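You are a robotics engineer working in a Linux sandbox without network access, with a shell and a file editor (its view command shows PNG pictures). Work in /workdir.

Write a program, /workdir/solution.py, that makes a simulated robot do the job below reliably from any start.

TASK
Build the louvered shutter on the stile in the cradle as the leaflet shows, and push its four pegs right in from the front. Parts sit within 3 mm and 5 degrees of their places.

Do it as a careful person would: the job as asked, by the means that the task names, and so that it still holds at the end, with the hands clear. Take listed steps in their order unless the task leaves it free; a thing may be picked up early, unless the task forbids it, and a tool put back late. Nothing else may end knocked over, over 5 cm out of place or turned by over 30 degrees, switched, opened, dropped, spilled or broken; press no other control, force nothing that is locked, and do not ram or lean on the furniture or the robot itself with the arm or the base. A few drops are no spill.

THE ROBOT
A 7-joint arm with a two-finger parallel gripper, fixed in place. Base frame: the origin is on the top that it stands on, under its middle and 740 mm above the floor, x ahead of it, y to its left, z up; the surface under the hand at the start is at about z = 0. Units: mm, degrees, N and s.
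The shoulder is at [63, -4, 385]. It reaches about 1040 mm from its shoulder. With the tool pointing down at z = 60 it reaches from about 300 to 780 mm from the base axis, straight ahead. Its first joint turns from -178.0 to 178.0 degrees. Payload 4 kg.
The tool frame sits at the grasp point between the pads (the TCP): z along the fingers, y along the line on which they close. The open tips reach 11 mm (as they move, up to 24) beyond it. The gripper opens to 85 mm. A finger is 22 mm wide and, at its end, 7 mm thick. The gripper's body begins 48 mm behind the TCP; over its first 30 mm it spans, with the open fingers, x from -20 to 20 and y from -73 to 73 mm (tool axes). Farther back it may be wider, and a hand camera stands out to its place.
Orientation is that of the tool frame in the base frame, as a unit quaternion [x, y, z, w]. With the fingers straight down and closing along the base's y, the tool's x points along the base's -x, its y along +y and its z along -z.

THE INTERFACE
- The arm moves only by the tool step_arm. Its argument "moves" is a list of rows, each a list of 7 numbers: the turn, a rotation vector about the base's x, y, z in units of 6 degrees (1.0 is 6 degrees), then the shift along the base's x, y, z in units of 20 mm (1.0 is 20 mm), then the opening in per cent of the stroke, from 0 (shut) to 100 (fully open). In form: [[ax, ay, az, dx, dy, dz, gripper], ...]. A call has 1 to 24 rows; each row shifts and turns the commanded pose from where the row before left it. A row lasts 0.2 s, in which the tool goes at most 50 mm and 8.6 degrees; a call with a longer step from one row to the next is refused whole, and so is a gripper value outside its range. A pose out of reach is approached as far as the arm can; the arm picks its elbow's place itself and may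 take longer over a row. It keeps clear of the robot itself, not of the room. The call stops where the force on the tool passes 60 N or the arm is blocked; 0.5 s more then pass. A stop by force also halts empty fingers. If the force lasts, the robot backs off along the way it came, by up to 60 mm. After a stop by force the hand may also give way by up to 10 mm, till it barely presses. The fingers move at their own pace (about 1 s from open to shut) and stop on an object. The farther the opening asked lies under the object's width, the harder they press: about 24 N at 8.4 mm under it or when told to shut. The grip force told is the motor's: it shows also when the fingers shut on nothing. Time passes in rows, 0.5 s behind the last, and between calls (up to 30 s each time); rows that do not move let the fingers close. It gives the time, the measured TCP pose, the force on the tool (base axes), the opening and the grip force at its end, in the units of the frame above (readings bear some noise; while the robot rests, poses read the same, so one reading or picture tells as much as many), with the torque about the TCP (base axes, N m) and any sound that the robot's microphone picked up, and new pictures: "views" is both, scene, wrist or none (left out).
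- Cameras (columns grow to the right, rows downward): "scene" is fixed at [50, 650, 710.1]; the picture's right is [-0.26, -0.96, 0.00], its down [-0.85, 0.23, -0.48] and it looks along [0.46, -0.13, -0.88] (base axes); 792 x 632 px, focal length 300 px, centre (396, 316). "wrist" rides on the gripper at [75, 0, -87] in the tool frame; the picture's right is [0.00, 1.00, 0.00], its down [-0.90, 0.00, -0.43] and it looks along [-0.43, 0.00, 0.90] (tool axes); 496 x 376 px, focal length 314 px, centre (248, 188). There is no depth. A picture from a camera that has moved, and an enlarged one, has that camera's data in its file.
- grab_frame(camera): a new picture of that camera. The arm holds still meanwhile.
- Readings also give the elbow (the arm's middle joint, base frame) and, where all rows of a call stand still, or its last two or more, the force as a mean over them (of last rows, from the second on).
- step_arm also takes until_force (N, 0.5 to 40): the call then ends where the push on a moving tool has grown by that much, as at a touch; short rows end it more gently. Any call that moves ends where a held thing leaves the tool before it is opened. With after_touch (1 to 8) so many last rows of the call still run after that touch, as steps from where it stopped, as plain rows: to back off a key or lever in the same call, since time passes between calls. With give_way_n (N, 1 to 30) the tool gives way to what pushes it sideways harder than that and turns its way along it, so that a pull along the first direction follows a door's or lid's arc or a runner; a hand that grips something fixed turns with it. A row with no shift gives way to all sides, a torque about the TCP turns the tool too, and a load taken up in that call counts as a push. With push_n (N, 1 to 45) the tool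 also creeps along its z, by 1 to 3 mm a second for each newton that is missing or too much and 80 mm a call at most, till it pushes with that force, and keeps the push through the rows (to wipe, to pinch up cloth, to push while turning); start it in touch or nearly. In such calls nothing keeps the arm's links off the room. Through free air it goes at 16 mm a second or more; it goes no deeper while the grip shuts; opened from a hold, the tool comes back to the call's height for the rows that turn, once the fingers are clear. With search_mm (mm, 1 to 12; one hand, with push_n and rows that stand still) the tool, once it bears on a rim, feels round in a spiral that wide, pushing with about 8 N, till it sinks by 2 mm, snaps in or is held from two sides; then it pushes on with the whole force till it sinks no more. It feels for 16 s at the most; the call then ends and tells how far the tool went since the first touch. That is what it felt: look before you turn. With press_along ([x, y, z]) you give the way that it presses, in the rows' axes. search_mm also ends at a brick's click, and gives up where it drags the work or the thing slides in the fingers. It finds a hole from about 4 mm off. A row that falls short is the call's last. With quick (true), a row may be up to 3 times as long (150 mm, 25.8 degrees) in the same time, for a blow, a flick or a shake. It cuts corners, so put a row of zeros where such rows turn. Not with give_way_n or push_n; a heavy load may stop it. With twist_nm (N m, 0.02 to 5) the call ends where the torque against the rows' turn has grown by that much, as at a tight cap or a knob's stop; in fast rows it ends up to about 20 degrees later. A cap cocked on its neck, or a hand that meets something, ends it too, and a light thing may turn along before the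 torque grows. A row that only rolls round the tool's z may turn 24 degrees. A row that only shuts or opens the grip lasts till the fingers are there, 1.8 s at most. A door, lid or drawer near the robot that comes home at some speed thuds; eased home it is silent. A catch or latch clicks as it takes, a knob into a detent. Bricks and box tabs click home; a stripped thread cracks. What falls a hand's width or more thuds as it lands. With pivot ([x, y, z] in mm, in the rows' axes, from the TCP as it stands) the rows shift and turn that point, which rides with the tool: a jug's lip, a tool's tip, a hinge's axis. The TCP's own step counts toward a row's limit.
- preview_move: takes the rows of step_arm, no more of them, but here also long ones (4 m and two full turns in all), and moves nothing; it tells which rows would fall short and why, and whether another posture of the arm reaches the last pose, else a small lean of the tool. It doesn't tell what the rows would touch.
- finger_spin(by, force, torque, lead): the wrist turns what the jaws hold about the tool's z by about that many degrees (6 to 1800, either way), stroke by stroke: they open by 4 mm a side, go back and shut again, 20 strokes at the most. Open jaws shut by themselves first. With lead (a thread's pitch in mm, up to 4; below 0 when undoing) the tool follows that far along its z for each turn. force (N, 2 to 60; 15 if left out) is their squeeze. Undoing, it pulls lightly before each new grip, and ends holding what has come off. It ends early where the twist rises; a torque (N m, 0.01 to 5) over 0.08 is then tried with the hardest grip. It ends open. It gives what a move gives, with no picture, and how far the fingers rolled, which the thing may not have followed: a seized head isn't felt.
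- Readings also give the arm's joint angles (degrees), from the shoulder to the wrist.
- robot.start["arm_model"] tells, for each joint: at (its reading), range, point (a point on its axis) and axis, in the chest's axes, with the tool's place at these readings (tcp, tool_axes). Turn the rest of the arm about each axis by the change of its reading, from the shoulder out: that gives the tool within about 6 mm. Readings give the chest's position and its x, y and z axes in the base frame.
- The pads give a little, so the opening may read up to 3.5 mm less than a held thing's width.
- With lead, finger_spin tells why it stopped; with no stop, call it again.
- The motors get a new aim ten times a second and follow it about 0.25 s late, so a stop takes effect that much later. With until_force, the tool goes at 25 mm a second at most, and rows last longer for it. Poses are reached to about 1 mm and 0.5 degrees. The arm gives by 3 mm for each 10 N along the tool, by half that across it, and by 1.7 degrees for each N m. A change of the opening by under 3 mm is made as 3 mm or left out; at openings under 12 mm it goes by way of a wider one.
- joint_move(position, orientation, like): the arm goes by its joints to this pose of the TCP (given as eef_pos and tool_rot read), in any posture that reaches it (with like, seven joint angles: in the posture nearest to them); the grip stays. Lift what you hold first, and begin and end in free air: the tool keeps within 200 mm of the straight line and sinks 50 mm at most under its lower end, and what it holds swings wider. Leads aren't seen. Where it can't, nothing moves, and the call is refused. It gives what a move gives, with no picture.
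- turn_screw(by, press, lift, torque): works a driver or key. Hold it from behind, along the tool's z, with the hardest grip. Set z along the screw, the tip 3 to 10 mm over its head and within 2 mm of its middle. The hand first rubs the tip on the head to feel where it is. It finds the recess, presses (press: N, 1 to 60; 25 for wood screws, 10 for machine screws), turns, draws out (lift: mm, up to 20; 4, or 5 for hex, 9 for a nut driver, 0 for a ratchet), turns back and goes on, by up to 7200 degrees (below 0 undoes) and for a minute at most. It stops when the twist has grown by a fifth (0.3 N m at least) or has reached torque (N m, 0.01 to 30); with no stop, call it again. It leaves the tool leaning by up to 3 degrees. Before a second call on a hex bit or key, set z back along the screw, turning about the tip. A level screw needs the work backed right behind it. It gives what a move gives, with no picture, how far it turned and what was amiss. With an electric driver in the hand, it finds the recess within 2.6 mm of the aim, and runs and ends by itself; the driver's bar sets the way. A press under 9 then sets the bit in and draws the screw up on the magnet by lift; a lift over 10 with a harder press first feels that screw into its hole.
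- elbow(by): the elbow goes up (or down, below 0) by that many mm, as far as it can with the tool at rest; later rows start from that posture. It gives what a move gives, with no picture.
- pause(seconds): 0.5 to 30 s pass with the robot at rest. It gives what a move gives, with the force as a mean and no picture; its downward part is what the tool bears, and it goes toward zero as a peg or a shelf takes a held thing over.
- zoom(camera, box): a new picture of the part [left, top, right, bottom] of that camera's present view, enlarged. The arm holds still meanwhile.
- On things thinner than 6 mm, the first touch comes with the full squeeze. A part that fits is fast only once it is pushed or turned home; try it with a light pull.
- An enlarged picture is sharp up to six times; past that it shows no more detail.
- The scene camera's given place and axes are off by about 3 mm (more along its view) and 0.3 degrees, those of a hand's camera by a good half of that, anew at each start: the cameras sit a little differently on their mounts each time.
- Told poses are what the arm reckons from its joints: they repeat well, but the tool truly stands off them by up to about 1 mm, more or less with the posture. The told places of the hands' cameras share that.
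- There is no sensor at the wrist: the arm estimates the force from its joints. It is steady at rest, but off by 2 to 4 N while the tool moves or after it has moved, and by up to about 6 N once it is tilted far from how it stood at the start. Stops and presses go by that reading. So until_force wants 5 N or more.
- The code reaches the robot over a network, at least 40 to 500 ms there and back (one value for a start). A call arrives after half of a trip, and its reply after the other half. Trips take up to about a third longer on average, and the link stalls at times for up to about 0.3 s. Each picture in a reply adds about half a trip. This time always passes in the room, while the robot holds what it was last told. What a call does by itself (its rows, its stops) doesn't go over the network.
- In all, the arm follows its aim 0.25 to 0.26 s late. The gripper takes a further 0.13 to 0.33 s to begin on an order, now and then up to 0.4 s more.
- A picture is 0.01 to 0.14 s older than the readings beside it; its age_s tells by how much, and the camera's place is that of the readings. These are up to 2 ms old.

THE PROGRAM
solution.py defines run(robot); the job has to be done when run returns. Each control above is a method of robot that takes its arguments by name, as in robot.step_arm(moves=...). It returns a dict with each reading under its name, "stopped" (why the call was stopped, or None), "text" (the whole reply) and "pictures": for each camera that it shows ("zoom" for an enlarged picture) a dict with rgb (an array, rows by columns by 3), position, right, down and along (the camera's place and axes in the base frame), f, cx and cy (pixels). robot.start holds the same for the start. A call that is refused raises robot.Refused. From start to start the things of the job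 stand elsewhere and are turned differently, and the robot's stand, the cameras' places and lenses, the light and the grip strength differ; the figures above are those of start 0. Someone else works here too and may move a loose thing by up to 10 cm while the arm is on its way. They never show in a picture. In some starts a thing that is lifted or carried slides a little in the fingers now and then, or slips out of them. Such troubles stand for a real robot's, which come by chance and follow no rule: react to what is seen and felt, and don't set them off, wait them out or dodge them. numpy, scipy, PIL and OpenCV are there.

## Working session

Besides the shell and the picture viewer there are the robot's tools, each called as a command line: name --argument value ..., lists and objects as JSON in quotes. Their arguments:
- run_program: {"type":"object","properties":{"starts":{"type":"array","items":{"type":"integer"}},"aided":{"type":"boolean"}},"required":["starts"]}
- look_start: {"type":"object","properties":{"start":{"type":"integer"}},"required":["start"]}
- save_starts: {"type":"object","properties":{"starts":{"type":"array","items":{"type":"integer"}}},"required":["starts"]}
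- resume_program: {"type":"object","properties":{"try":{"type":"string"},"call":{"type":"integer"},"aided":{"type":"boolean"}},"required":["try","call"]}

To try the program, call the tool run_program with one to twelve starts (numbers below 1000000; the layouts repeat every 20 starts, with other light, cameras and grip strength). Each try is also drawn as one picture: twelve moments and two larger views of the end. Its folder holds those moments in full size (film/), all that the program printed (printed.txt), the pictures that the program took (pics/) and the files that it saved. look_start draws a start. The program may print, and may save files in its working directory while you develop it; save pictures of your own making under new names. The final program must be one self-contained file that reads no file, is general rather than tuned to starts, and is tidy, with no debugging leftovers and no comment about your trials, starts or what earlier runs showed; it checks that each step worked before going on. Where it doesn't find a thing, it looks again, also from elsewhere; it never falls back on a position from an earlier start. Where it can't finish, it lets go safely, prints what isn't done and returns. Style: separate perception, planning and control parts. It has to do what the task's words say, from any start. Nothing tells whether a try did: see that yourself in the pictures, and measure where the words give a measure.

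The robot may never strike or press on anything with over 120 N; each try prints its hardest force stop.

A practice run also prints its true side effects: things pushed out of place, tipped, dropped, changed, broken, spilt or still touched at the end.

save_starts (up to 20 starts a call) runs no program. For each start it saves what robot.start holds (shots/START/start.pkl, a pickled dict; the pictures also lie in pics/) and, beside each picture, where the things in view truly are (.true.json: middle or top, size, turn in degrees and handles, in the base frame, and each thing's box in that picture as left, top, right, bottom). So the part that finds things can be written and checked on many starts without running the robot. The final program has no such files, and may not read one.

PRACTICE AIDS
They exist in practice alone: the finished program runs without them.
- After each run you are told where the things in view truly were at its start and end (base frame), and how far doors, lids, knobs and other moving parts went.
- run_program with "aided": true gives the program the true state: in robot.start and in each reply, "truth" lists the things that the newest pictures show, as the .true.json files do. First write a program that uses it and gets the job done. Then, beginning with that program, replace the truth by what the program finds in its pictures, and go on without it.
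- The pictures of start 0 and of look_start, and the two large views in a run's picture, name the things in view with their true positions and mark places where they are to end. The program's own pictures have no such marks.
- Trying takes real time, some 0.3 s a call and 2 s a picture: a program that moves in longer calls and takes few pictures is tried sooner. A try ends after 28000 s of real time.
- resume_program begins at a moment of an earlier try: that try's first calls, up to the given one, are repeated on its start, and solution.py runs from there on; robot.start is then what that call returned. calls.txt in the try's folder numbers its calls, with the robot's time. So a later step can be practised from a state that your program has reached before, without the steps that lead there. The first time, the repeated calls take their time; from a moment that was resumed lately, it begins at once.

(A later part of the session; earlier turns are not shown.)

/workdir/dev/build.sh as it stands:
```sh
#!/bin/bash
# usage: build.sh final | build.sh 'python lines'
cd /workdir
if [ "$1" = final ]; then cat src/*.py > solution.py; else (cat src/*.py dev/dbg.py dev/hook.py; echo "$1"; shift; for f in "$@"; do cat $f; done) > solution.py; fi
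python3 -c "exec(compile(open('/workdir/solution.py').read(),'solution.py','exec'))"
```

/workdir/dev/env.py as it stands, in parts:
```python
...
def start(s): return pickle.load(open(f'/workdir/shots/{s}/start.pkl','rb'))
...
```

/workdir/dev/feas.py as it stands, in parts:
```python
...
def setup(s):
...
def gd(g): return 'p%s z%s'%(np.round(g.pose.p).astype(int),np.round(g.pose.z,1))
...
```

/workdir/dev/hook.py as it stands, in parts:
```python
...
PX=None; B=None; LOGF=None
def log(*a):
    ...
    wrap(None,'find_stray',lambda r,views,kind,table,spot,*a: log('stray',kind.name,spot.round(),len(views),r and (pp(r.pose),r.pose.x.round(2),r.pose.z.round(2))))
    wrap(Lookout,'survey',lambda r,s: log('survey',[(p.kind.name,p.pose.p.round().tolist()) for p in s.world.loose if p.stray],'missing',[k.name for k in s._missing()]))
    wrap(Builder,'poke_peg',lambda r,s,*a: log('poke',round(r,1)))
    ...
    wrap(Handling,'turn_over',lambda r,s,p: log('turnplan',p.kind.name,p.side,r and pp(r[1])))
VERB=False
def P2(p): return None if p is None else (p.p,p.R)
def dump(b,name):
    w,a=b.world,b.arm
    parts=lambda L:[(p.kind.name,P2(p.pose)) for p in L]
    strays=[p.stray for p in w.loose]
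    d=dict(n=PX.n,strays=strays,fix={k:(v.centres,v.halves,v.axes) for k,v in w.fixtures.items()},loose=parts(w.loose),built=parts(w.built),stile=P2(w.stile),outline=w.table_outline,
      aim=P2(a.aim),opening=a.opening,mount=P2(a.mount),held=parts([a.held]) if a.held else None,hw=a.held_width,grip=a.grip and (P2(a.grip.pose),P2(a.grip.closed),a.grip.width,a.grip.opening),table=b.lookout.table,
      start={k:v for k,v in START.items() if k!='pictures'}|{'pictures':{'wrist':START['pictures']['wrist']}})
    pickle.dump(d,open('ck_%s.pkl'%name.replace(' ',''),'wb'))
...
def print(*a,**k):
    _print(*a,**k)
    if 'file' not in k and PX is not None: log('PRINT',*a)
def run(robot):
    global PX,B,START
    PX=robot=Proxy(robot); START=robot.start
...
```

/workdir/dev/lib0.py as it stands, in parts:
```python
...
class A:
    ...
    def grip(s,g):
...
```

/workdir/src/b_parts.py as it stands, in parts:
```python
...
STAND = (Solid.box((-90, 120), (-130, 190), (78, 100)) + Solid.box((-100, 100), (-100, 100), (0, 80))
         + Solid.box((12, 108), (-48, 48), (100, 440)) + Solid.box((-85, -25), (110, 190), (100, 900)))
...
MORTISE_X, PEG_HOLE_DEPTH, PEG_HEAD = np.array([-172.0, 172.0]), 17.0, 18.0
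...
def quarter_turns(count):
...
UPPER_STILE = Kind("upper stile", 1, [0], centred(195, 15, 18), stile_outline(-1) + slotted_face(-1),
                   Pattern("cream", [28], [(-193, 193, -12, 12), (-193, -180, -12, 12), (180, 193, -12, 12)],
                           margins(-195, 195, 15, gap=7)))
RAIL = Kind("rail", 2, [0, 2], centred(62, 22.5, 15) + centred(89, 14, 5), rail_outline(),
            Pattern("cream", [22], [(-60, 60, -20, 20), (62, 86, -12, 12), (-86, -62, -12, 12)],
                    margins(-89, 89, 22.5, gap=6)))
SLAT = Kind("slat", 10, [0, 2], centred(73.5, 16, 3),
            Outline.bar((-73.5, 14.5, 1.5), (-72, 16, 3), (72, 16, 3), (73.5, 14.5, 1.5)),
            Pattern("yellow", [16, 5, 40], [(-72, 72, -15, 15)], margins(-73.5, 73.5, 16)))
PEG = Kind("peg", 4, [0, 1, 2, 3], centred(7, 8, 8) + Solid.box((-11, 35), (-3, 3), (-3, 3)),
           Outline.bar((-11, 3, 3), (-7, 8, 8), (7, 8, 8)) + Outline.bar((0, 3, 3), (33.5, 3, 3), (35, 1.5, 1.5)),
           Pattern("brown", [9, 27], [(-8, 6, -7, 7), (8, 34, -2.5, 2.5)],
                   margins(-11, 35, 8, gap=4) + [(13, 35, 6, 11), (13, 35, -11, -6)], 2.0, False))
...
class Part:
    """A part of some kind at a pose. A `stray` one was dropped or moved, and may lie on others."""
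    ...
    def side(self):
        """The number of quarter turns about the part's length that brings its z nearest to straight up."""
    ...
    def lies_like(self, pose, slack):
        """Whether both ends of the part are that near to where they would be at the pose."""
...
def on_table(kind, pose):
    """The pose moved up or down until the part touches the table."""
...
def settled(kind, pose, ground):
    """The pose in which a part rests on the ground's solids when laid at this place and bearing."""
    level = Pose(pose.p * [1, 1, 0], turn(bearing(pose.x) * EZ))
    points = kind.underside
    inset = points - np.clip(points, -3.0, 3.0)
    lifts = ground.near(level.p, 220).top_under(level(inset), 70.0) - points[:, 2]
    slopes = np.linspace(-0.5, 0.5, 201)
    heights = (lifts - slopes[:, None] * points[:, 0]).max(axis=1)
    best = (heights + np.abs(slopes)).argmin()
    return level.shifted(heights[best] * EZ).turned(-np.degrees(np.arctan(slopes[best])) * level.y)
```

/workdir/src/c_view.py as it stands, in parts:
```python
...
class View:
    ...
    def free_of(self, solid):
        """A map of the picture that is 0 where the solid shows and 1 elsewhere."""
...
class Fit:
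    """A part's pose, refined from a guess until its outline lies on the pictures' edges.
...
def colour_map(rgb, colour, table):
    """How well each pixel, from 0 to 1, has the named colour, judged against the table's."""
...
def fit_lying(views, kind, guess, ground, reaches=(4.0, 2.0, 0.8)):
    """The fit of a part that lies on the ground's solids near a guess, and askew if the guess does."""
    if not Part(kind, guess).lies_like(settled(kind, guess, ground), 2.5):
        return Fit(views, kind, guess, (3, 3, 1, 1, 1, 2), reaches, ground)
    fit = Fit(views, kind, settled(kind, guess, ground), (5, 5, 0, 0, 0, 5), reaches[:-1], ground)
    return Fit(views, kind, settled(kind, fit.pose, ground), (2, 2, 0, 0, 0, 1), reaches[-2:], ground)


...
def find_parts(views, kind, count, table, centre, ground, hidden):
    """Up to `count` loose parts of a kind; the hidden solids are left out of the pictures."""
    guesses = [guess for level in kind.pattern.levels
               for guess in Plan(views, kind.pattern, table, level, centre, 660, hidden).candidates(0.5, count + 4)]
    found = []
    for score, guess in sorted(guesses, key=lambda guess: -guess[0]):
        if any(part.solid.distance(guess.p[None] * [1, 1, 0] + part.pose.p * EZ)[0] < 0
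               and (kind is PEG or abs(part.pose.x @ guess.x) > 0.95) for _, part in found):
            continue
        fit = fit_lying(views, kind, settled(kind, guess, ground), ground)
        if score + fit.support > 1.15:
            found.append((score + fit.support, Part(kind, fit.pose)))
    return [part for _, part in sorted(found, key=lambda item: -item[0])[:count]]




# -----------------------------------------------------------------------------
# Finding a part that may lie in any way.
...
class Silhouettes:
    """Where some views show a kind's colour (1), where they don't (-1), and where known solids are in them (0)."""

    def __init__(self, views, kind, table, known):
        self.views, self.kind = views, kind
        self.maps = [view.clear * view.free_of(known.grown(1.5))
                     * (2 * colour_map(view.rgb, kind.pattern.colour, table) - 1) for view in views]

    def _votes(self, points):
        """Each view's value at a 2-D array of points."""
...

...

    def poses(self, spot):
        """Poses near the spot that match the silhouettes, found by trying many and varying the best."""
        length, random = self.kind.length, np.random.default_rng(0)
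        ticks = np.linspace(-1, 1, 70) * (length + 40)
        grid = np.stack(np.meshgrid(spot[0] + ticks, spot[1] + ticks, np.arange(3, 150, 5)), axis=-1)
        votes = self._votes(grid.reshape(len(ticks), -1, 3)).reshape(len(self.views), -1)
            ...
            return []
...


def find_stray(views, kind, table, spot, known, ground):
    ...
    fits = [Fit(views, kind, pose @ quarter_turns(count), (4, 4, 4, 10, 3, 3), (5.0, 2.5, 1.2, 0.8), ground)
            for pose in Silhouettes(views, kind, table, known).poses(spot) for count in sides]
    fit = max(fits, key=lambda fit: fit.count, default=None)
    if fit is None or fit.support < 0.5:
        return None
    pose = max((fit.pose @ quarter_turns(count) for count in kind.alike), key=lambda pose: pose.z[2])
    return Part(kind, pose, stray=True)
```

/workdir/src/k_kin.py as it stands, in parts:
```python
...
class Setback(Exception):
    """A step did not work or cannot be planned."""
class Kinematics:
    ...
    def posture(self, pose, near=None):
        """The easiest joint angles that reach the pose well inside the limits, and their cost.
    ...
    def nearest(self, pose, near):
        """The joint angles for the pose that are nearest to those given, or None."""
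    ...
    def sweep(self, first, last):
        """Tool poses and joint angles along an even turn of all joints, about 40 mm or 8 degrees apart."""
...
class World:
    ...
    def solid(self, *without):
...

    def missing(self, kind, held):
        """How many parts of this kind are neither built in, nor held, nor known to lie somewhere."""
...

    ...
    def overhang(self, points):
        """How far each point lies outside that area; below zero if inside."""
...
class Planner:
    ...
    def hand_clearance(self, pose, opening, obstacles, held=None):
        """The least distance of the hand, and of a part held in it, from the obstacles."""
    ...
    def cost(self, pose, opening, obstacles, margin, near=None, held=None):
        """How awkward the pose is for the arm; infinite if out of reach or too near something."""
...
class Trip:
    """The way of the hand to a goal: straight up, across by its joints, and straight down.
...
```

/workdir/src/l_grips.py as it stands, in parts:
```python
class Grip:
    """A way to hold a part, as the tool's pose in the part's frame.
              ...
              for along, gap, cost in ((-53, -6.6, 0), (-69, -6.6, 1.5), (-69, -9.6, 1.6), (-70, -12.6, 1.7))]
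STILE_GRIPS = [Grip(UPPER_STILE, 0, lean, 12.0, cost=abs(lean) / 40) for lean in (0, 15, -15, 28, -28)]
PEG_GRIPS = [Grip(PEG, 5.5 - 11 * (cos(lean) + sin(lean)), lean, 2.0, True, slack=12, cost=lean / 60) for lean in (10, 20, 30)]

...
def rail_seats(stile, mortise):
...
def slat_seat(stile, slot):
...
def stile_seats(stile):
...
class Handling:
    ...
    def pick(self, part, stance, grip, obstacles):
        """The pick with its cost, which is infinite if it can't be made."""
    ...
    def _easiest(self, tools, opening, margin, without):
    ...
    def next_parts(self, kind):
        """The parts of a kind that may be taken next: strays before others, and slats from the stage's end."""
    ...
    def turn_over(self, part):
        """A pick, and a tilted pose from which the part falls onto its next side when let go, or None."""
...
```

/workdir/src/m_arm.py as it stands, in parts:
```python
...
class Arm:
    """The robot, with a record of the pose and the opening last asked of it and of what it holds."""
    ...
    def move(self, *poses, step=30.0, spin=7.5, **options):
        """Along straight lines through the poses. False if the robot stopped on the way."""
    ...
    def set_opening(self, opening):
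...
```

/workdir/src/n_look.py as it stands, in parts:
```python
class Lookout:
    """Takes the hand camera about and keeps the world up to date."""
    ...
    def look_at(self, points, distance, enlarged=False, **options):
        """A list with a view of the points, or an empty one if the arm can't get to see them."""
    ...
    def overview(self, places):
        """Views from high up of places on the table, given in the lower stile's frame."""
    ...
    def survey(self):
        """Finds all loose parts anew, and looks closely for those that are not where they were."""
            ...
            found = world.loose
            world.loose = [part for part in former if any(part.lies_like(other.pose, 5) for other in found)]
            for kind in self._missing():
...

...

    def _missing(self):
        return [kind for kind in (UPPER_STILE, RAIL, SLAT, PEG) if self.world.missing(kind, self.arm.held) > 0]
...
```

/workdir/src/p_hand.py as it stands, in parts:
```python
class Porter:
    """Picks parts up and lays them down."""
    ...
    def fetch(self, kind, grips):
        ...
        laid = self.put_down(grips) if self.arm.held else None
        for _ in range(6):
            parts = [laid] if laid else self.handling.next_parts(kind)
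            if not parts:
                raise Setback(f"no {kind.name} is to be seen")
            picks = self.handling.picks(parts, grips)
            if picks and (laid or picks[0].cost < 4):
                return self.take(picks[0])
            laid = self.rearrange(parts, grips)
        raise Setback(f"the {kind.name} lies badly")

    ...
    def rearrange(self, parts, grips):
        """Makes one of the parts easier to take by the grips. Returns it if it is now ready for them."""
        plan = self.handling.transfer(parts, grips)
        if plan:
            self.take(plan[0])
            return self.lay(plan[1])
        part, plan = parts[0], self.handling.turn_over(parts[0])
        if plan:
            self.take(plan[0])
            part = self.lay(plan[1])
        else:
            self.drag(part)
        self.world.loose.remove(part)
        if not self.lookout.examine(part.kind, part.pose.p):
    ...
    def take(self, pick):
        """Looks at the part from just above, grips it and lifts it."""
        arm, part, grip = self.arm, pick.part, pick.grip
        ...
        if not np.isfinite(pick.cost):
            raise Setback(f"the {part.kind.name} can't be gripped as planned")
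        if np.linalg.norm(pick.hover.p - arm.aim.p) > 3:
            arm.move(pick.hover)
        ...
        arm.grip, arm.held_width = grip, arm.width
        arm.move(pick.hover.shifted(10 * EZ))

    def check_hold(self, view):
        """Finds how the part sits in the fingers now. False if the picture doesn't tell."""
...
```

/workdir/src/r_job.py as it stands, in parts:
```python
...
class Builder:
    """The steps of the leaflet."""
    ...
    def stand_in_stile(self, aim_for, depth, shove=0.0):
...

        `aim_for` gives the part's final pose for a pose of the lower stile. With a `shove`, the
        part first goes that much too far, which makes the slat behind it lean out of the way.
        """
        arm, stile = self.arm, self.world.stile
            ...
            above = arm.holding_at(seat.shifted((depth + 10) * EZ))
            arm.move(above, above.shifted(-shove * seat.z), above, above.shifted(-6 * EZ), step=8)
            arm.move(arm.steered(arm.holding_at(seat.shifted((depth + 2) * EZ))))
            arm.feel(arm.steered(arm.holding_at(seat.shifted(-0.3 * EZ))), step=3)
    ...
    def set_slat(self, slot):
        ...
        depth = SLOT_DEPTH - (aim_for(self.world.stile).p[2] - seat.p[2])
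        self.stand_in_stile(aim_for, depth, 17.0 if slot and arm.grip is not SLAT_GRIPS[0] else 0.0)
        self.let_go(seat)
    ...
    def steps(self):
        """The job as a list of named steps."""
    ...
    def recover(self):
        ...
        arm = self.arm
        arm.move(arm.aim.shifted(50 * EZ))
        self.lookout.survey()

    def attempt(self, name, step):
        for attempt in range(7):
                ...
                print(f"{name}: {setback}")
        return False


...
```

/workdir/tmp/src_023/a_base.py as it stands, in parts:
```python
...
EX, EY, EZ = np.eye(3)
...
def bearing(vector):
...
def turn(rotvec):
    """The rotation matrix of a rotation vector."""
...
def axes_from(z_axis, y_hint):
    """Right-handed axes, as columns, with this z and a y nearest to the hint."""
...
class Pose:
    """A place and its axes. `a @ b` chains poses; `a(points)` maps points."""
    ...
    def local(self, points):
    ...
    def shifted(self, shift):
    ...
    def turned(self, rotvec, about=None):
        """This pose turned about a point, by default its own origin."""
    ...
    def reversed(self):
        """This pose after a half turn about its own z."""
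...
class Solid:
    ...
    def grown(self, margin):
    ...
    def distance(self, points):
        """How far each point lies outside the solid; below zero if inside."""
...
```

View /workdir/tmp/m.png

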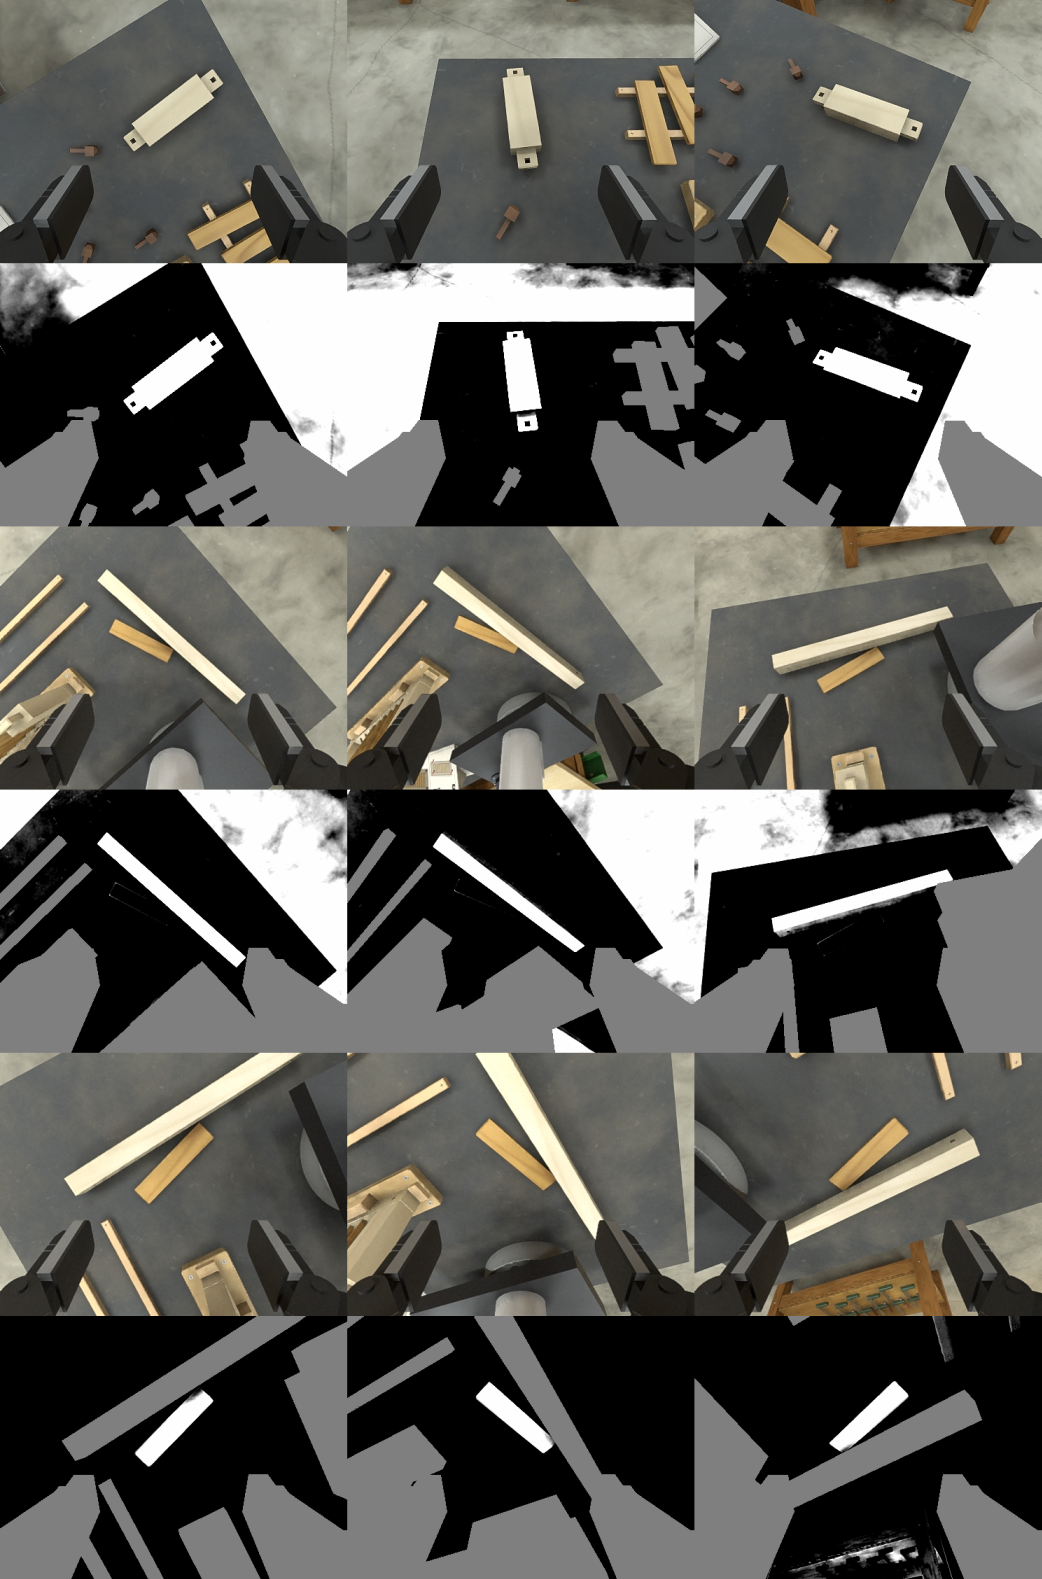

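```bash
cd /workdir && python3 - <<'E'
def sub(path,old,new):
    s=open(path).read(); assert s.count(old)==1,(path,old,s.count(old)); open(path,'w').write(s.replace(old,new))
sub('src/b_parts.py','''    slopes = np.linspace(-0.5, 0.5, 201)
    heights = (lifts - slopes[:, None] * points[:, 0]).max(axis=1)
    best = (heights + np.abs(slopes)).argmin()
    return level.shifted(heights[best] * EZ).turned(-np.degrees(np.arctan(slopes[best])) * level.y)
''','''    planes = ConvexHull(np.vstack([np.column_stack([points[:, :2], lifts]), -100 * EZ])).equations
    planes = planes[planes[:, 2] > 0.01]
    heights = -planes[:, 3] / planes[:, 2]
    best = np.argmin(heights - 0.1 * planes[:, 2])
    return level @ Pose(heights[best] * EZ, axes_from(planes[best, :3], np.cross(planes[best, :3], EX)))
''')
sub('src/c_view.py','''    """The fit of a part that lies on the ground's solids near a guess, and askew if the guess does."""
    if not Part(kind, guess).lies_like(settled(kind, guess, ground), 2.5):
        return Fit(views, kind, guess, (3, 3, 1, 1, 1, 2), reaches, ground)
    fit = Fit(views, kind, settled(kind, guess, ground), (5, 5, 0, 0, 0, 5), reaches[:-1], ground)
    return Fit(views, kind, settled(kind, fit.pose, ground), (2, 2, 0, 0, 0, 1), reaches[-2:], ground)
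''','''    """The fit of a part near a guess: as it would rest on the ground's solids, or else askew like the guess."""
    rest, fits = settled(kind, guess, ground), []
    if Part(kind, guess).lies_like(rest, 7.5):
        rough = Fit(views, kind, rest, (5, 5, 0, 0, 0, 5), reaches[:-1], ground)
        fits.append(Fit(views, kind, settled(kind, rough.pose, ground), (2, 2, 0, 0, 0, 1), reaches[-2:], ground))
    if not fits or (fits[0].support < 0.6 and not Part(kind, guess).lies_like(rest, 0.5)):
        fits.append(Fit(views, kind, guess, (3, 3, 1, 1, 1, 2), reaches, ground))
    return max(fits, key=lambda fit: fit.support)
''')
sub('src/c_view.py','''    """Where some views show a kind's colour (1), where they don't (-1), and where known solids are in them (0)."""

    def __init__(self, views, kind, table, known):
        self.views, self.kind = views, kind
        self.maps = [view.clear * view.free_of(known.grown(1.5))
                     * (2 * colour_map(view.rgb, kind.pattern.colour, table) - 1) for view in views]
''','''    """Where some views show a kind's colour round a spot (1) and where they don't (-1).

    They tell nothing (0) where a known solid shows, or a stretch of that colour too broad for a part.
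    """

    def __init__(self, views, kind, table, known, spot):
        self.views, self.kind, self.spot, self.maps = views, kind, spot, []
        for view in views:
            colour = colour_map(view.rgb, kind.pattern.colour, table)
            size = int((kind.width + 45) * view.f / np.linalg.norm(view.camera.p - spot))
            broad = cv2.morphologyEx((colour > 0.3).astype(np.uint8), cv2.MORPH_OPEN, np.ones((size, size)))
            narrow = 1 - cv2.dilate(broad, np.ones((9, 9)))
            self.maps.append(view.clear * view.free_of(known.grown(1.5)) * narrow * (2 * colour - 1))
''')
sub('src/c_view.py','''    def poses(self, spot):
        """Poses near the spot that match the silhouettes, found by trying many and varying the best."""
        length, random = self.kind.length, np.random.default_rng(0)
        ticks = np.linspace(-1, 1, 70) * (length + 40)
''','''    def poses(self):
        """Poses near the spot that match the silhouettes, found by trying many and varying the best."""
        spot, length, random = self.spot, self.kind.length, np.random.default_rng(0)
        ticks = np.linspace(-1, 1, 70) * (0.7 * length + 50)
''')
sub('src/c_view.py','''Silhouettes(views, kind, table, known).poses(spot) for count in sides]
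    fit = max(fits, key=lambda fit: fit.count, default=None)
    if fit is None or fit.support < 0.5:
        return None
    pose = max((fit.pose @ quarter_turns(count) for count in kind.alike), key=lambda pose: pose.z[2])
    return Part(kind, pose, stray=True)''','''Silhouettes(views, kind, table, known, spot).poses() for count in sides]
    fit = max(fits, key=lambda fit: fit.count * fit.support, default=None)
    if fit is None or fit.support < 0.5:
        return None
    pose = max((fit.pose @ quarter_turns(count) for count in kind.alike), key=lambda pose: pose.z[2])
    return Part(kind, fit_lying(views, kind, pose, ground, (2.5, 1.5, 0.8)).pose, stray=True)
''')
sub('src/c_view.py','''[:count]]




# ---''','''[:count]]


# ---''')
E
sed -i 's/Silhouettes(V,kind,d\[.table.\],w.lookalikes(kind)); t0=time.time(); P=S.poses(spot)/Silhouettes(V,kind,d["table"],w.lookalikes(kind),spot); t0=time.time(); P=S.poses(); r=find_stray(V,kind,d["table"],spot,w.lookalikes(kind),w.solid()); print("RESULT",r and (r.pose.p,r.pose.x,r.pose.z))/' tmp/a.py; OMP_NUM_THREADS=1 python3 tmp/a.py
```

```text
RESULT (array([861.34, 206.78,  15.  ]), array([ 0.78, -0.62,  0.  ]), array([0., 0., 1.]))
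rail 2.0094242095947266
   [864.92 203.36  19.61] [ 0.78 -0.62 -0.  ] [0.15 0.18 0.97] -> [861.35 206.76  14.56] [0.01 0.01 1.  ] 0.97677793904209 673
   [864.92 203.36  19.61] [ 0.78 -0.62 -0.  ] [-0.6  -0.76  0.23] -> [860.6  205.5   16.65] [-0.54 -0.68  0.51] 0.47017045454545453 331
   [864.8  203.54  19.65] [ 0.79 -0.62 -0.01] [0.16 0.19 0.97] -> [861.35 206.76  14.56] [0.01 0.01 1.  ] 0.97677793904209 673
   [864.8  203.54  19.65] [ 0.79 -0.62 -0.01] [-0.6  -0.76  0.25] -> [860.37 205.7   16.61] [-0.54 -0.68  0.51] 0.4779516358463727 336
   [864.87 203.52  19.63] [ 0.79 -0.62 -0.01] [0.16 0.19 0.97] -> [861.35 206.76  14.56] [0.01 0.01 1.  ] 0.97677793904209 673
   [864.87 203.52  19.63] [ 0.79 -0.62 -0.01] [-0.6  -0.76  0.25] -> [860.37 205.7   16.62] [-0.54 -0.68  0.51] 0.47652916073968704 335
RESULT (array([ 245.45, -168.26,   18.  ]), array([-1. , -0.1,  0. ]), array([0., 0., 1.]))
upper stile 1.4165501594543457
   [ 244.38 -168.91   19.04] [-1.  -0.1  0. ] [-0.    0.05  1.  ] -> [ 245.41 -168.35   17.47] [-0.    0.01  1.  ] 0.9125964010282777 710
   [ 244.38 -168.91   19.04] [-1.  -0.1  0. ] [-0.1   0.99 -0.05] -> [ 245.25 -169.55   20.07] [-0.1   0.97  0.21] 0.47511848341232227 401
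   [ 244.38 -168.91   19.04] [-1.  -0.1  0. ] [ 0.   -0.05 -1.  ] -> [ 245.43 -168.34   17.47] [ 0.   -0.01 -1.  ] 0.32648784576697404 779
   [ 244.38 -168.91   19.04] [-1.  -0.1  0. ] [ 0.1  -0.99  0.05] -> [ 245.27 -169.63   20.26] [ 0.1  -0.97 -0.22] 0.3615942028985507 499
   [ 242.44 -169.03   19.1 ] [1.  0.1 0. ] [ 0.01 -0.05 -1.  ] -> [ 245.42 -168.34   17.47] [ 0.   -0.01 -1.  ] 0.3269069572506287 780
   [ 242.44 -169.03   19.1 ] [1.  0.1 0. ] [-0.1   0.99 -0.05] -> [ 245.23 -169.56   20.07] [-0.1   0.97  0.21] 0.476303317535545 402
   [ 242.44 -169.03   19.1 ] [1.  0.1 0. ] [-0.01  0.05  1.  ] -> [ 245.41 -168.35   17.47] [-0.    0.01  1.  ] 0.9113110539845758 709
   [ 242.44 -169.03   19.1 ] [1.  0.1 0. ] [ 0.1  -0.99  0.05] -> [ 245.26 -169.63   20.26] [ 0.1  -0.97 -0.22] 0.3630434782608696 501
   [ 243.68 -168.67   18.39] [-0.99 -0.1   0.  ] [-0.    0.04  1.  ] -> [ 245.41 -168.35   17.47] [-0.    0.01  1.  ] 0.9125964010282777 710
   [ 243.68 -168.67   18.39] [-0.99 -0.1   0.  ] [-0.1   0.99 -0.04] -> [ 245.25 -169.55   20.07] [-0.1   0.97  0.21] 0.47511848341232227 401
   [ 243.68 -168.67   18.39] [-0.99 -0.1   0.  ] [ 0.   -0.04 -1.  ] -> [ 245.42 -168.34   17.46] [ 0.   -0.01 -1.  ] 0.3269069572506287 780
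   [ 243.68 -168.67   18.39] [-0.99 -0.1   0.  ] [ 0.1  -0.99  0.04] -> [ 245.7  -167.8    16.13] [ 0.1  -0.98 -0.18] 0.2890044576523031 389
RESULT (array([ 289.66, -112.45,    3.  ]), array([-0.94, -0.33,  0.  ]), array([0., 0., 1.]))
slat 0.9452595710754395
   [ 291.02 -111.62    4.91] [-0.94 -0.33  0.01] [ 0.03 -0.06  1.  ] -> [ 289.59 -112.5     3.08] [ 0.01 -0.05  1.  ] 0.793002915451895 272
   [ 291.02 -111.62    4.91] [-0.94 -0.33  0.01] [-0.33  0.94  0.06] -> [ 289.71 -111.3    10.84] [-0.31  0.87  0.39] 0.35658914728682173 92
   [ 291.33 -111.65    5.05] [-0.94 -0.33  0.01] [ 0.04 -0.07  1.  ] -> [ 289.59 -112.5     3.08] [ 0.01 -0.05  1.  ] 0.7953216374269005 272
   [ 291.33 -111.65    5.05] [-0.94 -0.33  0.01] [-0.33  0.94  0.08] -> [ 289.9  -112.26    9.18] [-0.33  0.87  0.37] 0.36363636363636365 92
   [ 293.53 -110.72    4.86] [-0.94 -0.34  0.01] [ 0.05 -0.11  0.99] -> [ 289.84 -112.9     3.73] [ 0.06 -0.19  0.98] 0.9394904458598726 295
   [ 293.53 -110.72    4.86] [-0.94 -0.34  0.01] [-0.33  0.94  0.12] -> [ 289.91 -112.43    8.75] [-0.33  0.87  0.37] 0.4238095238095238 89
```

```bash
cd /workdir && cat > dev/ed.py <<'E'
def sub(path,old,new):
    path='/workdir/'+path; s=open(path).read(); assert s.count(old)==1,(path,old[:60],s.count(old)); open(path,'w').write(s.replace(old,new))
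E
python3 - <<'E'
exec(open('dev/ed.py').read())
sub('src/r_job.py','''        `aim_for` gives the part's final pose for a pose of the lower stile. With a `shove`, the
        part first goes that much too far, which makes the slat behind it lean out of the way.
''','''        `aim_for` gives the part's final pose for a pose of the lower stile. With a `shove`, the part
        first tips back that far about its foot, which makes the slat behind it lean out of the way.
''')
sub('src/r_job.py','''            arm.move(above, above.shifted(-shove * seat.z), above, above.shifted(-6 * EZ), step=8)
''','''            tipped = above.turned(-shove * seat.y, stile([stile.local(seat.p)[0], 0, 28]))
            arm.move(above, tipped, above, above.shifted(-6 * EZ), step=8, spin=2)
''')
sub('src/r_job.py','17.0 if slot and','7.0 if slot and')
sub('src/r_job.py','''        arm.move(arm.aim.shifted(50 * EZ))
        self.lookout.survey()
''','''        arm.move(arm.aim.shifted(50 * EZ))
        if arm.held is None or self.lookout.missing():
            self.lookout.survey()
''')
s=open('src/n_look.py').read().replace('_missing()','missing()').replace('def _missing','def missing').replace('other.pose, 5)','other.pose, 8)'); open('src/n_look.py','w').write(s)
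s=open('dev/hook.py').read().replace('s._missing()','s.missing()'); open('dev/hook.py','w').write(s)
sub('src/p_hand.py','''        for _ in range(6):
            parts = [laid] if laid else self.handling.next_parts(kind)
            if not parts:
                raise Setback(f"no {kind.name} is to be seen")
            picks = self.handling.picks(parts, grips)
            if picks and (laid or picks[0].cost < 4):
                return self.take(picks[0])
            laid = self.rearrange(parts, grips)
''','''        for _ in range(8):
            parts = [laid] if laid else self.handling.next_parts(kind)
            if not parts:
                raise Setback(f"no {kind.name} is to be seen")
            picks = self.handling.picks(parts, grips)
            if not picks or (picks[0].cost > 4 and not laid):
                laid = self.rearrange(parts, grips)
            elif self.take(picks[0]):
                return
''')
sub('src/p_hand.py','''        if plan:
            self.take(plan[0])
            return self.lay(plan[1])
        part, plan = parts[0], self.handling.turn_over(parts[0])
        if plan:
            self.take(plan[0])
            part = self.lay(plan[1])
        else:
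            self.drag(part)
''','''        if plan:
            return self.lay(plan[1]) if self.take(plan[0]) else None
        part, plan = parts[0], self.handling.turn_over(parts[0])
        if plan is None:
            self.drag(part)
        elif self.take(plan[0]):
            part = self.lay(plan[1])
''')
sub('src/p_hand.py','''"""Looks at the part from just above, grips it and lifts it."""''','''"""Looks at the part from just above, grips it and lifts it. False if it lies too differently for that."""''')
sub('src/p_hand.py','''            raise Setback(f"the {part.kind.name} can't be gripped as planned")
''','''            return False
''')
sub('src/p_hand.py','''        arm.move(pick.hover.shifted(10 * EZ))
''','''        arm.move(pick.hover.shifted(10 * EZ))
        return True
''')
E
cat > dev/dry.py <<'E'
"""dry run: planning only, perfect perception, random drops.  usage: dry.py pdrop seed layouts..."""
__name__='x'; exec(open('/workdir/dev/feas.py').read())
import types,traceback
class Refused(Exception): pass
class Dry:
    Refused=Refused
    def __init__(s,st,kin):
        s.start=st; s.kin=kin; s.pose=Pose(st['eef_pos'],Rotation.from_quat(st['tool_rot']).as_matrix()); s.q=np.array(st['joint angles']); s.w=85.; s.stop=0; s.drop=None; s.events=[]; s.n=0
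    def reading(s,stopped=None):
        s.n+=1
        return {'eef_pos':s.pose.p,'tool_rot':Rotation.from_matrix(s.pose.R).as_quat(),'joint angles':s.q,'ft_force':np.zeros(3),'width':s.w,'stopped':stopped}
    def tick(s,dt):
        if s.drop is None or B.arm.held is None: return False
        s.drop-=dt
        if s.drop>0: return False
        s.drop=None; s.stop=0; s.w=0; land(B.arm.held.kind,s.pose@B.arm.held.pose); return True
    def step_arm(s,moves,**k):
        for m in moves:
            p=s.pose.turned(np.array(m[:3])*6).shifted(np.array(m[3:6])*20); q=s.kin.nearest(p,s.q)
            if q is None: say('  ! unreachable row',p.p.round(),s.q.round()); return s.reading('fell short')
            if np.abs(q-s.q)[3:].max()>40: say('  ! jump',s.q.round(),q.round())
            s.pose,s.q=p,q; s.w=max(m[6]*0.85,s.stop)
            if m[6]>0: s.stop=0
            if s.tick(0.2): return s.reading('left the tool')
        s.tick(0.0); s.drop=s.drop and max(s.drop-0.7,0.01)
        return s.reading()
    def joint_move(s,position,like,orientation):
        like=np.array(like); sw=s.kin.sweep(s.q,like)
        for p,q in sw:
            s.pose,s.q=p,q
            if s.tick(2.8/len(sw)): return s.reading('left the tool')
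        s.pose=Pose(position,Rotation.from_quat(orientation).as_matrix()); return s.reading()
def say(*a): OUT.append(' '.join(map(str,a)))
def land(kind,pose,side=None,spread=25):
    w=B.world; ground=w.solid()
    for i in range(200):
        upright=abs(pose.x[2])>0.7 or kind is PEG
        yaw=RNG.uniform(0,360) if upright else bearing(pose.x)+RNG.normal()*20
        p=Pose(pose.p*[1,1,0]+RNG.normal(size=3)*[1,1,0]*(spread+25*(upright and kind is not PEG)+i/4),turn(yaw*EZ))
        k=(RNG.choice([0,0,0,1]) if kind is RAIL else RNG.choice([0,0,0,0,1,2,3]) if kind is UPPER_STILE else 0) if side is None else side
        r=settled(kind,p,ground) if k==0 else on_table(kind,p@quarter_turns(-k))
        if r.z[2]<0.85 and k==0: continue
        if (ground+STAND).distance(r(kind.skin)).min()<(-3 if k==0 else -0.1) or w.overhang(r.p[None])[0]>25 or r.p[2]>60: continue
        break
    part=Part(kind,r,True); HIDDEN.append(part); say('  drop',kind.name,'side',part.side,'at',w.stile.local(r.p).round(),'x',(w.stile.R.T@r.x).round(2),'z%.2f'%r.z[2],'r%.0f'%np.hypot(*r.p[:2]))
class F:
    def __init__(s,p): s.pose=p; s.support=s.end_support=1; s.count=100
fit_lying=lambda views,kind,guess,*a: F(guess)
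fit_held=lambda views,held,tool,ob: F(tool@held.pose)
fit_placed=lambda views,part,ob: F(part.pose)
Arm.view=lambda s,points=None: types.SimpleNamespace(camera=s.pose@s.camera,clear=1,free_of=lambda x:1)
def _survey(s):
    s.overview(s.OVERVIEW)
    for part in list(HIDDEN): _examine(s,part.kind,part.pose.p)
def _examine(s,kind,spot):
    views=[]; points=spot*[1,1,0]+[[x,y,25] for x in (-30,30) for y in (-30,30)]
    for _ in range(3): views+=s.look_at(points,240+0.6*kind.length,unlike=[v.camera.p for v in views])
    if len(views)<3: say('  ! views',len(views))
    part=next(p for p in HIDDEN if p.kind is kind); HIDDEN.remove(part); part.stray=True; s.world.loose.append(part); return True
Lookout.survey=_survey; Lookout.examine=_examine
class Loose(list):
    def remove(s,p): list.remove(s,p); HIDDEN.append(p)
_take=Porter.take
def take(s,pick):
    R.stop=0; s.arm.set_opening0=s.arm.set_opening
    def so(o):
        if o==0: R.stop=pick.grip.width; HIDDEN.remove(pick.part); R.drop=RNG.uniform(0.1,7) if RNG.random()<PD else None
        return Arm.set_opening(s.arm,o)
    s.arm.set_opening=so
    if pick.cost>3.5 or pick.part.stray: say('  take',pick.part.kind.name,gd(pick.grip),'c%.1f'%pick.cost)
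    try: return _take(s,pick)
    finally: del s.arm.set_opening
Porter.take=take
_lay=Porter.lay
def lay(s,rest):
    part=_lay(s,rest)
    if rest.z[2]<0.95:
        k=Part(part.kind,rest).side; k=0 if k in part.kind.alike else k
        part.pose=on_table(part.kind,Pose(rest.p,turn(bearing(rest.x)*EZ))@quarter_turns(-k)); say('  turned to',part.side)
    return part
Porter.lay=lay
_drag=Porter.drag
def drag(s,part):
    a=part.pose.p.copy(); t=time.time(); _drag(s,part); say('  drag',part.kind.name,(s.world.stile.R.T@(part.pose.p-a)).round(),'%.0fs'%(time.time()-t))
    if abs(part.pose.z[2])>0.85 and part.side==0: part.pose=settled(part.kind,part.pose,s.world.solid(part))
Porter.drag=drag
_pinch=Builder.pinch_peg
def pinch(s,*a): _pinch(s,*a); return 0
Builder.pinch_peg=pinch
_poke=Builder.poke_peg
def poke(s,*a): _poke(s,*a); return 0
Builder.poke_peg=poke
_print=print
def print(*a): say(' *',*a)
def fresh(s,seed=0,pd=0):
    global B,R,HIDDEN,OUT,RNG,PD
    w,pl,h=setup(s); st=start(s); R=Dry(st,pl.kinematics); B=Builder(R); B.world.__dict__.update(w.__dict__); B.world.loose=Loose(w.loose); HIDDEN=[]; OUT=[]; RNG=np.random.default_rng(seed*100+s); PD=pd
    return B
def job(s,seed,pd):
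    fresh(s,seed,pd); t=time.time(); ok=True
    for name,step in B.steps()[1:]:
        n=len(OUT)
        try: ok=B.attempt(name,step)
        except Exception: say(traceback.format_exc()); ok=False
        if len(OUT)>n: OUT.insert(n,' = '+name)
        if not ok: break
    return ok,name,time.time()-t
if sys.argv[0].endswith('dry.py'):
  for s in map(int,sys.argv[3:]):
    ok,name,t=job(s,int(sys.argv[2]),float(sys.argv[1])); _print('LAYOUT',s,'OK' if ok else 'FAILED '+name,'%.0fs'%t,R.n,flush=True)
    last=None
    for l in OUT:
        if l!=last: _print(l)
        last=l
E
export OMP_NUM_THREADS=1; (python3 dev/dry.py 0 0 0 1 2 3 4 5 6 7 8 9 > tmp/d1.txt 2>&1 & python3 dev/dry.py 0 0 10 11 12 13 14 15 16 17 18 19 > tmp/d2.txt 2>&1; wait); cat tmp/d1.txt tmp/d2.txt | cut -c1-170
```

```text
LAYOUT 0 OK 37s 425
LAYOUT 1 OK 30s 393
LAYOUT 2 OK 26s 387
LAYOUT 3 OK 33s 429
 = rail 2
  take rail p[-27  -2  12] z[ 0.7  0.2 -0.7] c3.7
LAYOUT 4 OK 40s 442
LAYOUT 5 OK 43s 436
LAYOUT 6 OK 43s 445
LAYOUT 7 FAILED peg 3 40s 460
 = peg 3
 * peg 3: the peg is out of reach
 * peg 3: no peg is to be seen
LAYOUT 8 OK 37s 418
LAYOUT 9 OK 34s 415
 = slat 2
  take slat p[-64   0  10] z[ 0.9  0.  -0.4] c3.5
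LAYOUT 10 OK 35s 423
LAYOUT 11 OK 33s 437
LAYOUT 12 FAILED slat 9 30s 362
 = rail 2
  drag rail [-100.  120.    0.] 1s
  take rail p[ 5  0 14] z[-0.4  0.  -0.9] c1.8
 = slat 9
 * slat 9: no clear route
LAYOUT 13 OK 37s 456
LAYOUT 14 OK 42s 429
 = slat 1
  take slat p[-80   0  10] z[ 0.9  0.  -0.4] c3.7
LAYOUT 15 OK 35s 416
LAYOUT 16 FAILED peg 4 61s 500
 = rail 2
  drag rail [-100.   -0.    0.] 1s
  take rail p[ 0  0 11] z[ 0.  0. -1.] c1.0
 = peg 4
 * peg 4: no way to take the peg
LAYOUT 17 OK 35s 396
LAYOUT 18 OK 34s 404
LAYOUT 19 OK 34s 423
```

```bash
cd /workdir && cat > tmp/a.py <<'E'
exec(open('/workdir/dev/dry.py').read())
for s in range(20):
    w,pl,h=setup(s); st=w.stile; K=pl.kinematics
    w.loose=[]; w.built+=[Part(RAIL,rail_seats(st,m)[0]) for m in (0,1)]+[Part(SLAT,slat_seat(st,i)) for i in range(10)]+[Part(UPPER_STILE,stile_seats(st)[0])]
    out=[]
    for m in (0,1):
        spot=w.built[-1].pose@Pose([MORTISE_X[m],-9,0]); ob=w.solid()
        tools=[side@Grip(UPPER_STILE,0,lean,6.0).pose for side in (spot,spot.reversed()) for lean in (0,15,-15,28,-28,45,-45)]
        out.append((spot.p.round(),np.round([pl.cost(t,85,ob,2.0) for t in tools],1).min()))
        if s==7 and m==0: _print([(K.posture(t)[1].__round__(1),pl.hand_clearance(t,85,ob).round(1)) for t in tools])
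    _print(s,round(bearing(st.x)),out)
E
OMP_NUM_THREADS=1 python3 tmp/a.py
```

```text
0 90 [(array([273.,  38., 196.]), np.float64(0.4)), (array([272., 382., 196.]), np.float64(0.1))]
1 45 [(array([219., -96., 196.]), np.float64(0.6)), (array([462., 147., 196.]), np.float64(0.1))]
2 90 [(array([324.,  88., 196.]), np.float64(0.2)), (array([324., 432., 196.]), np.float64(0.1))]
3 45 [(array([ 327., -132.,  196.]), np.float64(0.2)), (array([571., 111., 196.]), np.float64(0.1))]
4 90 [(array([324.,  88., 196.]), np.float64(0.2)), (array([323., 432., 196.]), np.float64(0.1))]
5 45 [(array([220., -97., 196.]), np.float64(0.6)), (array([463., 146., 196.]), np.float64(0.1))]
6 45 [(array([ 292., -167.,  196.]), np.float64(0.3)), (array([535.,  76., 196.]), np.float64(0.1))]
[(np.float64(inf), np.float64(-9.0)), (np.float64(inf), np.float64(-9.0)), (np.float64(inf), np.float64(-9.0)), (np.float64(inf), np.float64(-9.0)), (np.float64(inf), np.float64(-2.5)), (np.float64(inf), np.float64(-9.0)), (np.float64(0.4), np.float64(-9.6)), (np.float64(inf), np.float64(-9.0)), (np.float64(inf), np.float64(-9.0)), (np.float64(inf), np.float64(-9.0)), (np.float64(inf), np.float64(-2.5)), (np.float64(inf), np.float64(-9.0)), (np.float64(1.4), np.float64(4.3)), (np.float64(inf), np.float64(-9.0))]
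7 90 [(array([174.,  38., 196.]), np.float64(1.4)), (array([173., 382., 196.]), np.float64(0.0))]
8 45 [(array([ 290., -166.,  196.]), np.float64(0.3)), (array([533.,  77., 196.]), np.float64(0.1))]
9 90 [(array([323.,  88., 196.]), np.float64(0.2)), (array([323., 432., 196.]), np.float64(0.1))]
10 90 [(array([274.,  89., 196.]), np.float64(0.2)), (array([274., 433., 196.]), np.float64(0.1))]
11 90 [(array([324.,  87., 196.]), np.float64(0.2)), (array([324., 431., 196.]), np.float64(0.1))]
12 90 [(array([324., 189., 196.]), np.float64(0.2)), (array([324., 533., 196.]), np.float64(0.1))]
13 90 [(array([324.,  88., 196.]), np.float64(0.2)), (array([324., 432., 196.]), np.float64(0.1))]
14 45 [(array([290., -96., 196.]), np.float64(0.2)), (array([534., 147., 196.]), np.float64(0.1))]
15 90 [(array([225.,  89., 196.]), np.float64(0.3)), (array([224., 433., 196.]), np.float64(0.1))]
16 90 [(array([323.,  87., 196.]), np.float64(0.2)), (array([323., 431., 196.]), np.float64(0.1))]
17 45 [(array([ 220., -167.,  196.]), np.float64(0.3)), (array([464.,  76., 196.]), np.float64(0.1))]
18 45 [(array([ 291., -166.,  196.]), np.float64(0.3)), (array([534.,  77., 196.]), np.float64(0.1))]
19 45 [(array([ 257., -131.,  196.]), np.float64(0.3)), (array([500., 112., 196.]), np.float64(0.1))]
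```

```bash
cd /workdir && python3 - <<'E'
exec(open('dev/ed.py').read())
sub('src/l_grips.py','for lean in (0, 15, -15, 28, -28)]\n        return self._easiest(tools, 85','for lean in (0, 15, -15, 28, -28, 38, -38, 48, -48)]\n        return self._easiest(tools, 85')
sub('dev/hook.py',"VERB=False","""    _init=Trip.__init__
    def _trip(s,planner,start,joints,goal,opening,held):
        global TRIP
        TRIP=(P2(start),joints,P2(goal),opening); _init(s,planner,start,joints,goal,opening,held)
    Trip.__init__=_trip
TRIP=None
VERB=False""")
sub('dev/hook.py',"d=dict(n=PX.n,","d=dict(n=PX.n,trip=TRIP,")
sub('dev/hook.py',"    if 'file' not in k and PX is not None: log('PRINT',*a)","    if 'file' not in k and PX is not None:\n        log('PRINT',*a)\n        if B is not None and B.world.built: dump(B,'fail%d'%PX.n)")
E
cat tmp/t_peg.py; dev/build.sh "RESUME=('/workdir/runs/020_start0/ck_end.pkl','peg 1')"
```

```text
Builder.attempt=lambda s,name,step: (step(),True)[1]
wrap(Builder,'poke_peg',lambda r,*a: log('poke',r)); wrap(Builder,'pinch_peg',lambda r,*a: log('pinch',r))
```

resume_program --try "020_start0" --call 345

```text
start 0: the program ran to its end; ended at 971 s after 111 calls; force stops 0; side effects: none; picture: runs/025_start0/film.png
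truly, at the start (base frame, mm): upper shutter stile middle [213.0, -181.0, 18.0], turned -170.0 degrees; tenoned shutter rail middle [408.0, 538.0, 15.0], turned 112.0 degrees; tenoned shutter rail middle [399.0, 676.0, 15.0], turned 77.0 degrees; louver slat middle [396.0, -91.0, 15.0], turned 93.0 degrees; louver slat middle [429.0, -23.0, 15.0], turned 88.0 degrees; louver slat middle [418.0, 30.0, 15.0], turned 90.0 degrees; louver slat middle [420.0, 95.0, 15.0], turned 90.0 degrees; louver slat middle [396.0, 146.0, 15.0], turned 90.0 degrees; louver slat middle [399.0, 209.0, 15.0], turned 86.0 degrees; louver slat middle [410.0, 265.0, 15.0], turned 88.0 degrees; louver slat middle [405.0, 337.0, 15.0], turned 93.0 degrees; louver slat middle [418.0, 390.0, 15.0], turned 92.0 degrees; louver slat middle [418.0, 450.0, 15.0], turned 89.0 degrees; square walnut peg middle [277.0, 477.0, 8.0], turned -82.0 degrees; square walnut peg middle [253.0, 550.0, 8.0], turned 103.0 degrees; square walnut peg middle [236.0, 638.0, 8.0], turned 85.0 degrees
truly, at the end (base frame, mm): upper shutter stile middle [265.0, 209.0, 196.0], turned -90.0 degrees; tenoned shutter rail middle [265.0, 37.0, 116.0], turned 90.0 degrees; tenoned shutter rail middle [265.0, 382.0, 116.0], turned -90.0 degrees; louver slat middle [265.0, 311.0, 116.0], turned -55.0 degrees; louver slat middle [265.0, 224.0, 116.0], turned -55.0 degrees; louver slat middle [265.0, 253.0, 116.0], turned -55.0 degrees; louver slat middle [265.0, 195.0, 116.0], turned -55.0 degrees; louver slat middle [265.0, 282.0, 116.0], turned -55.0 degrees; louver slat middle [265.0, 166.0, 116.0], turned -55.0 degrees; louver slat middle [265.0, 340.0, 116.0], turned 125.0 degrees; louver slat middle [265.0,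 137.0, 116.0], turned 125.0 degrees; louver slat middle [265.0, 108.0, 116.0], turned 125.0 degrees; louver slat middle [265.0, 79.0, 116.0], turned -55.0 degrees; square walnut peg middle [275.0, 381.0, 195.0], turned 90.0 degrees; square walnut peg middle [275.0, 38.0, 37.0], turned 90.0 degrees; square walnut peg middle [275.0, 37.0, 195.0], turned 90.0 degrees
calls 456 time 971.0
```

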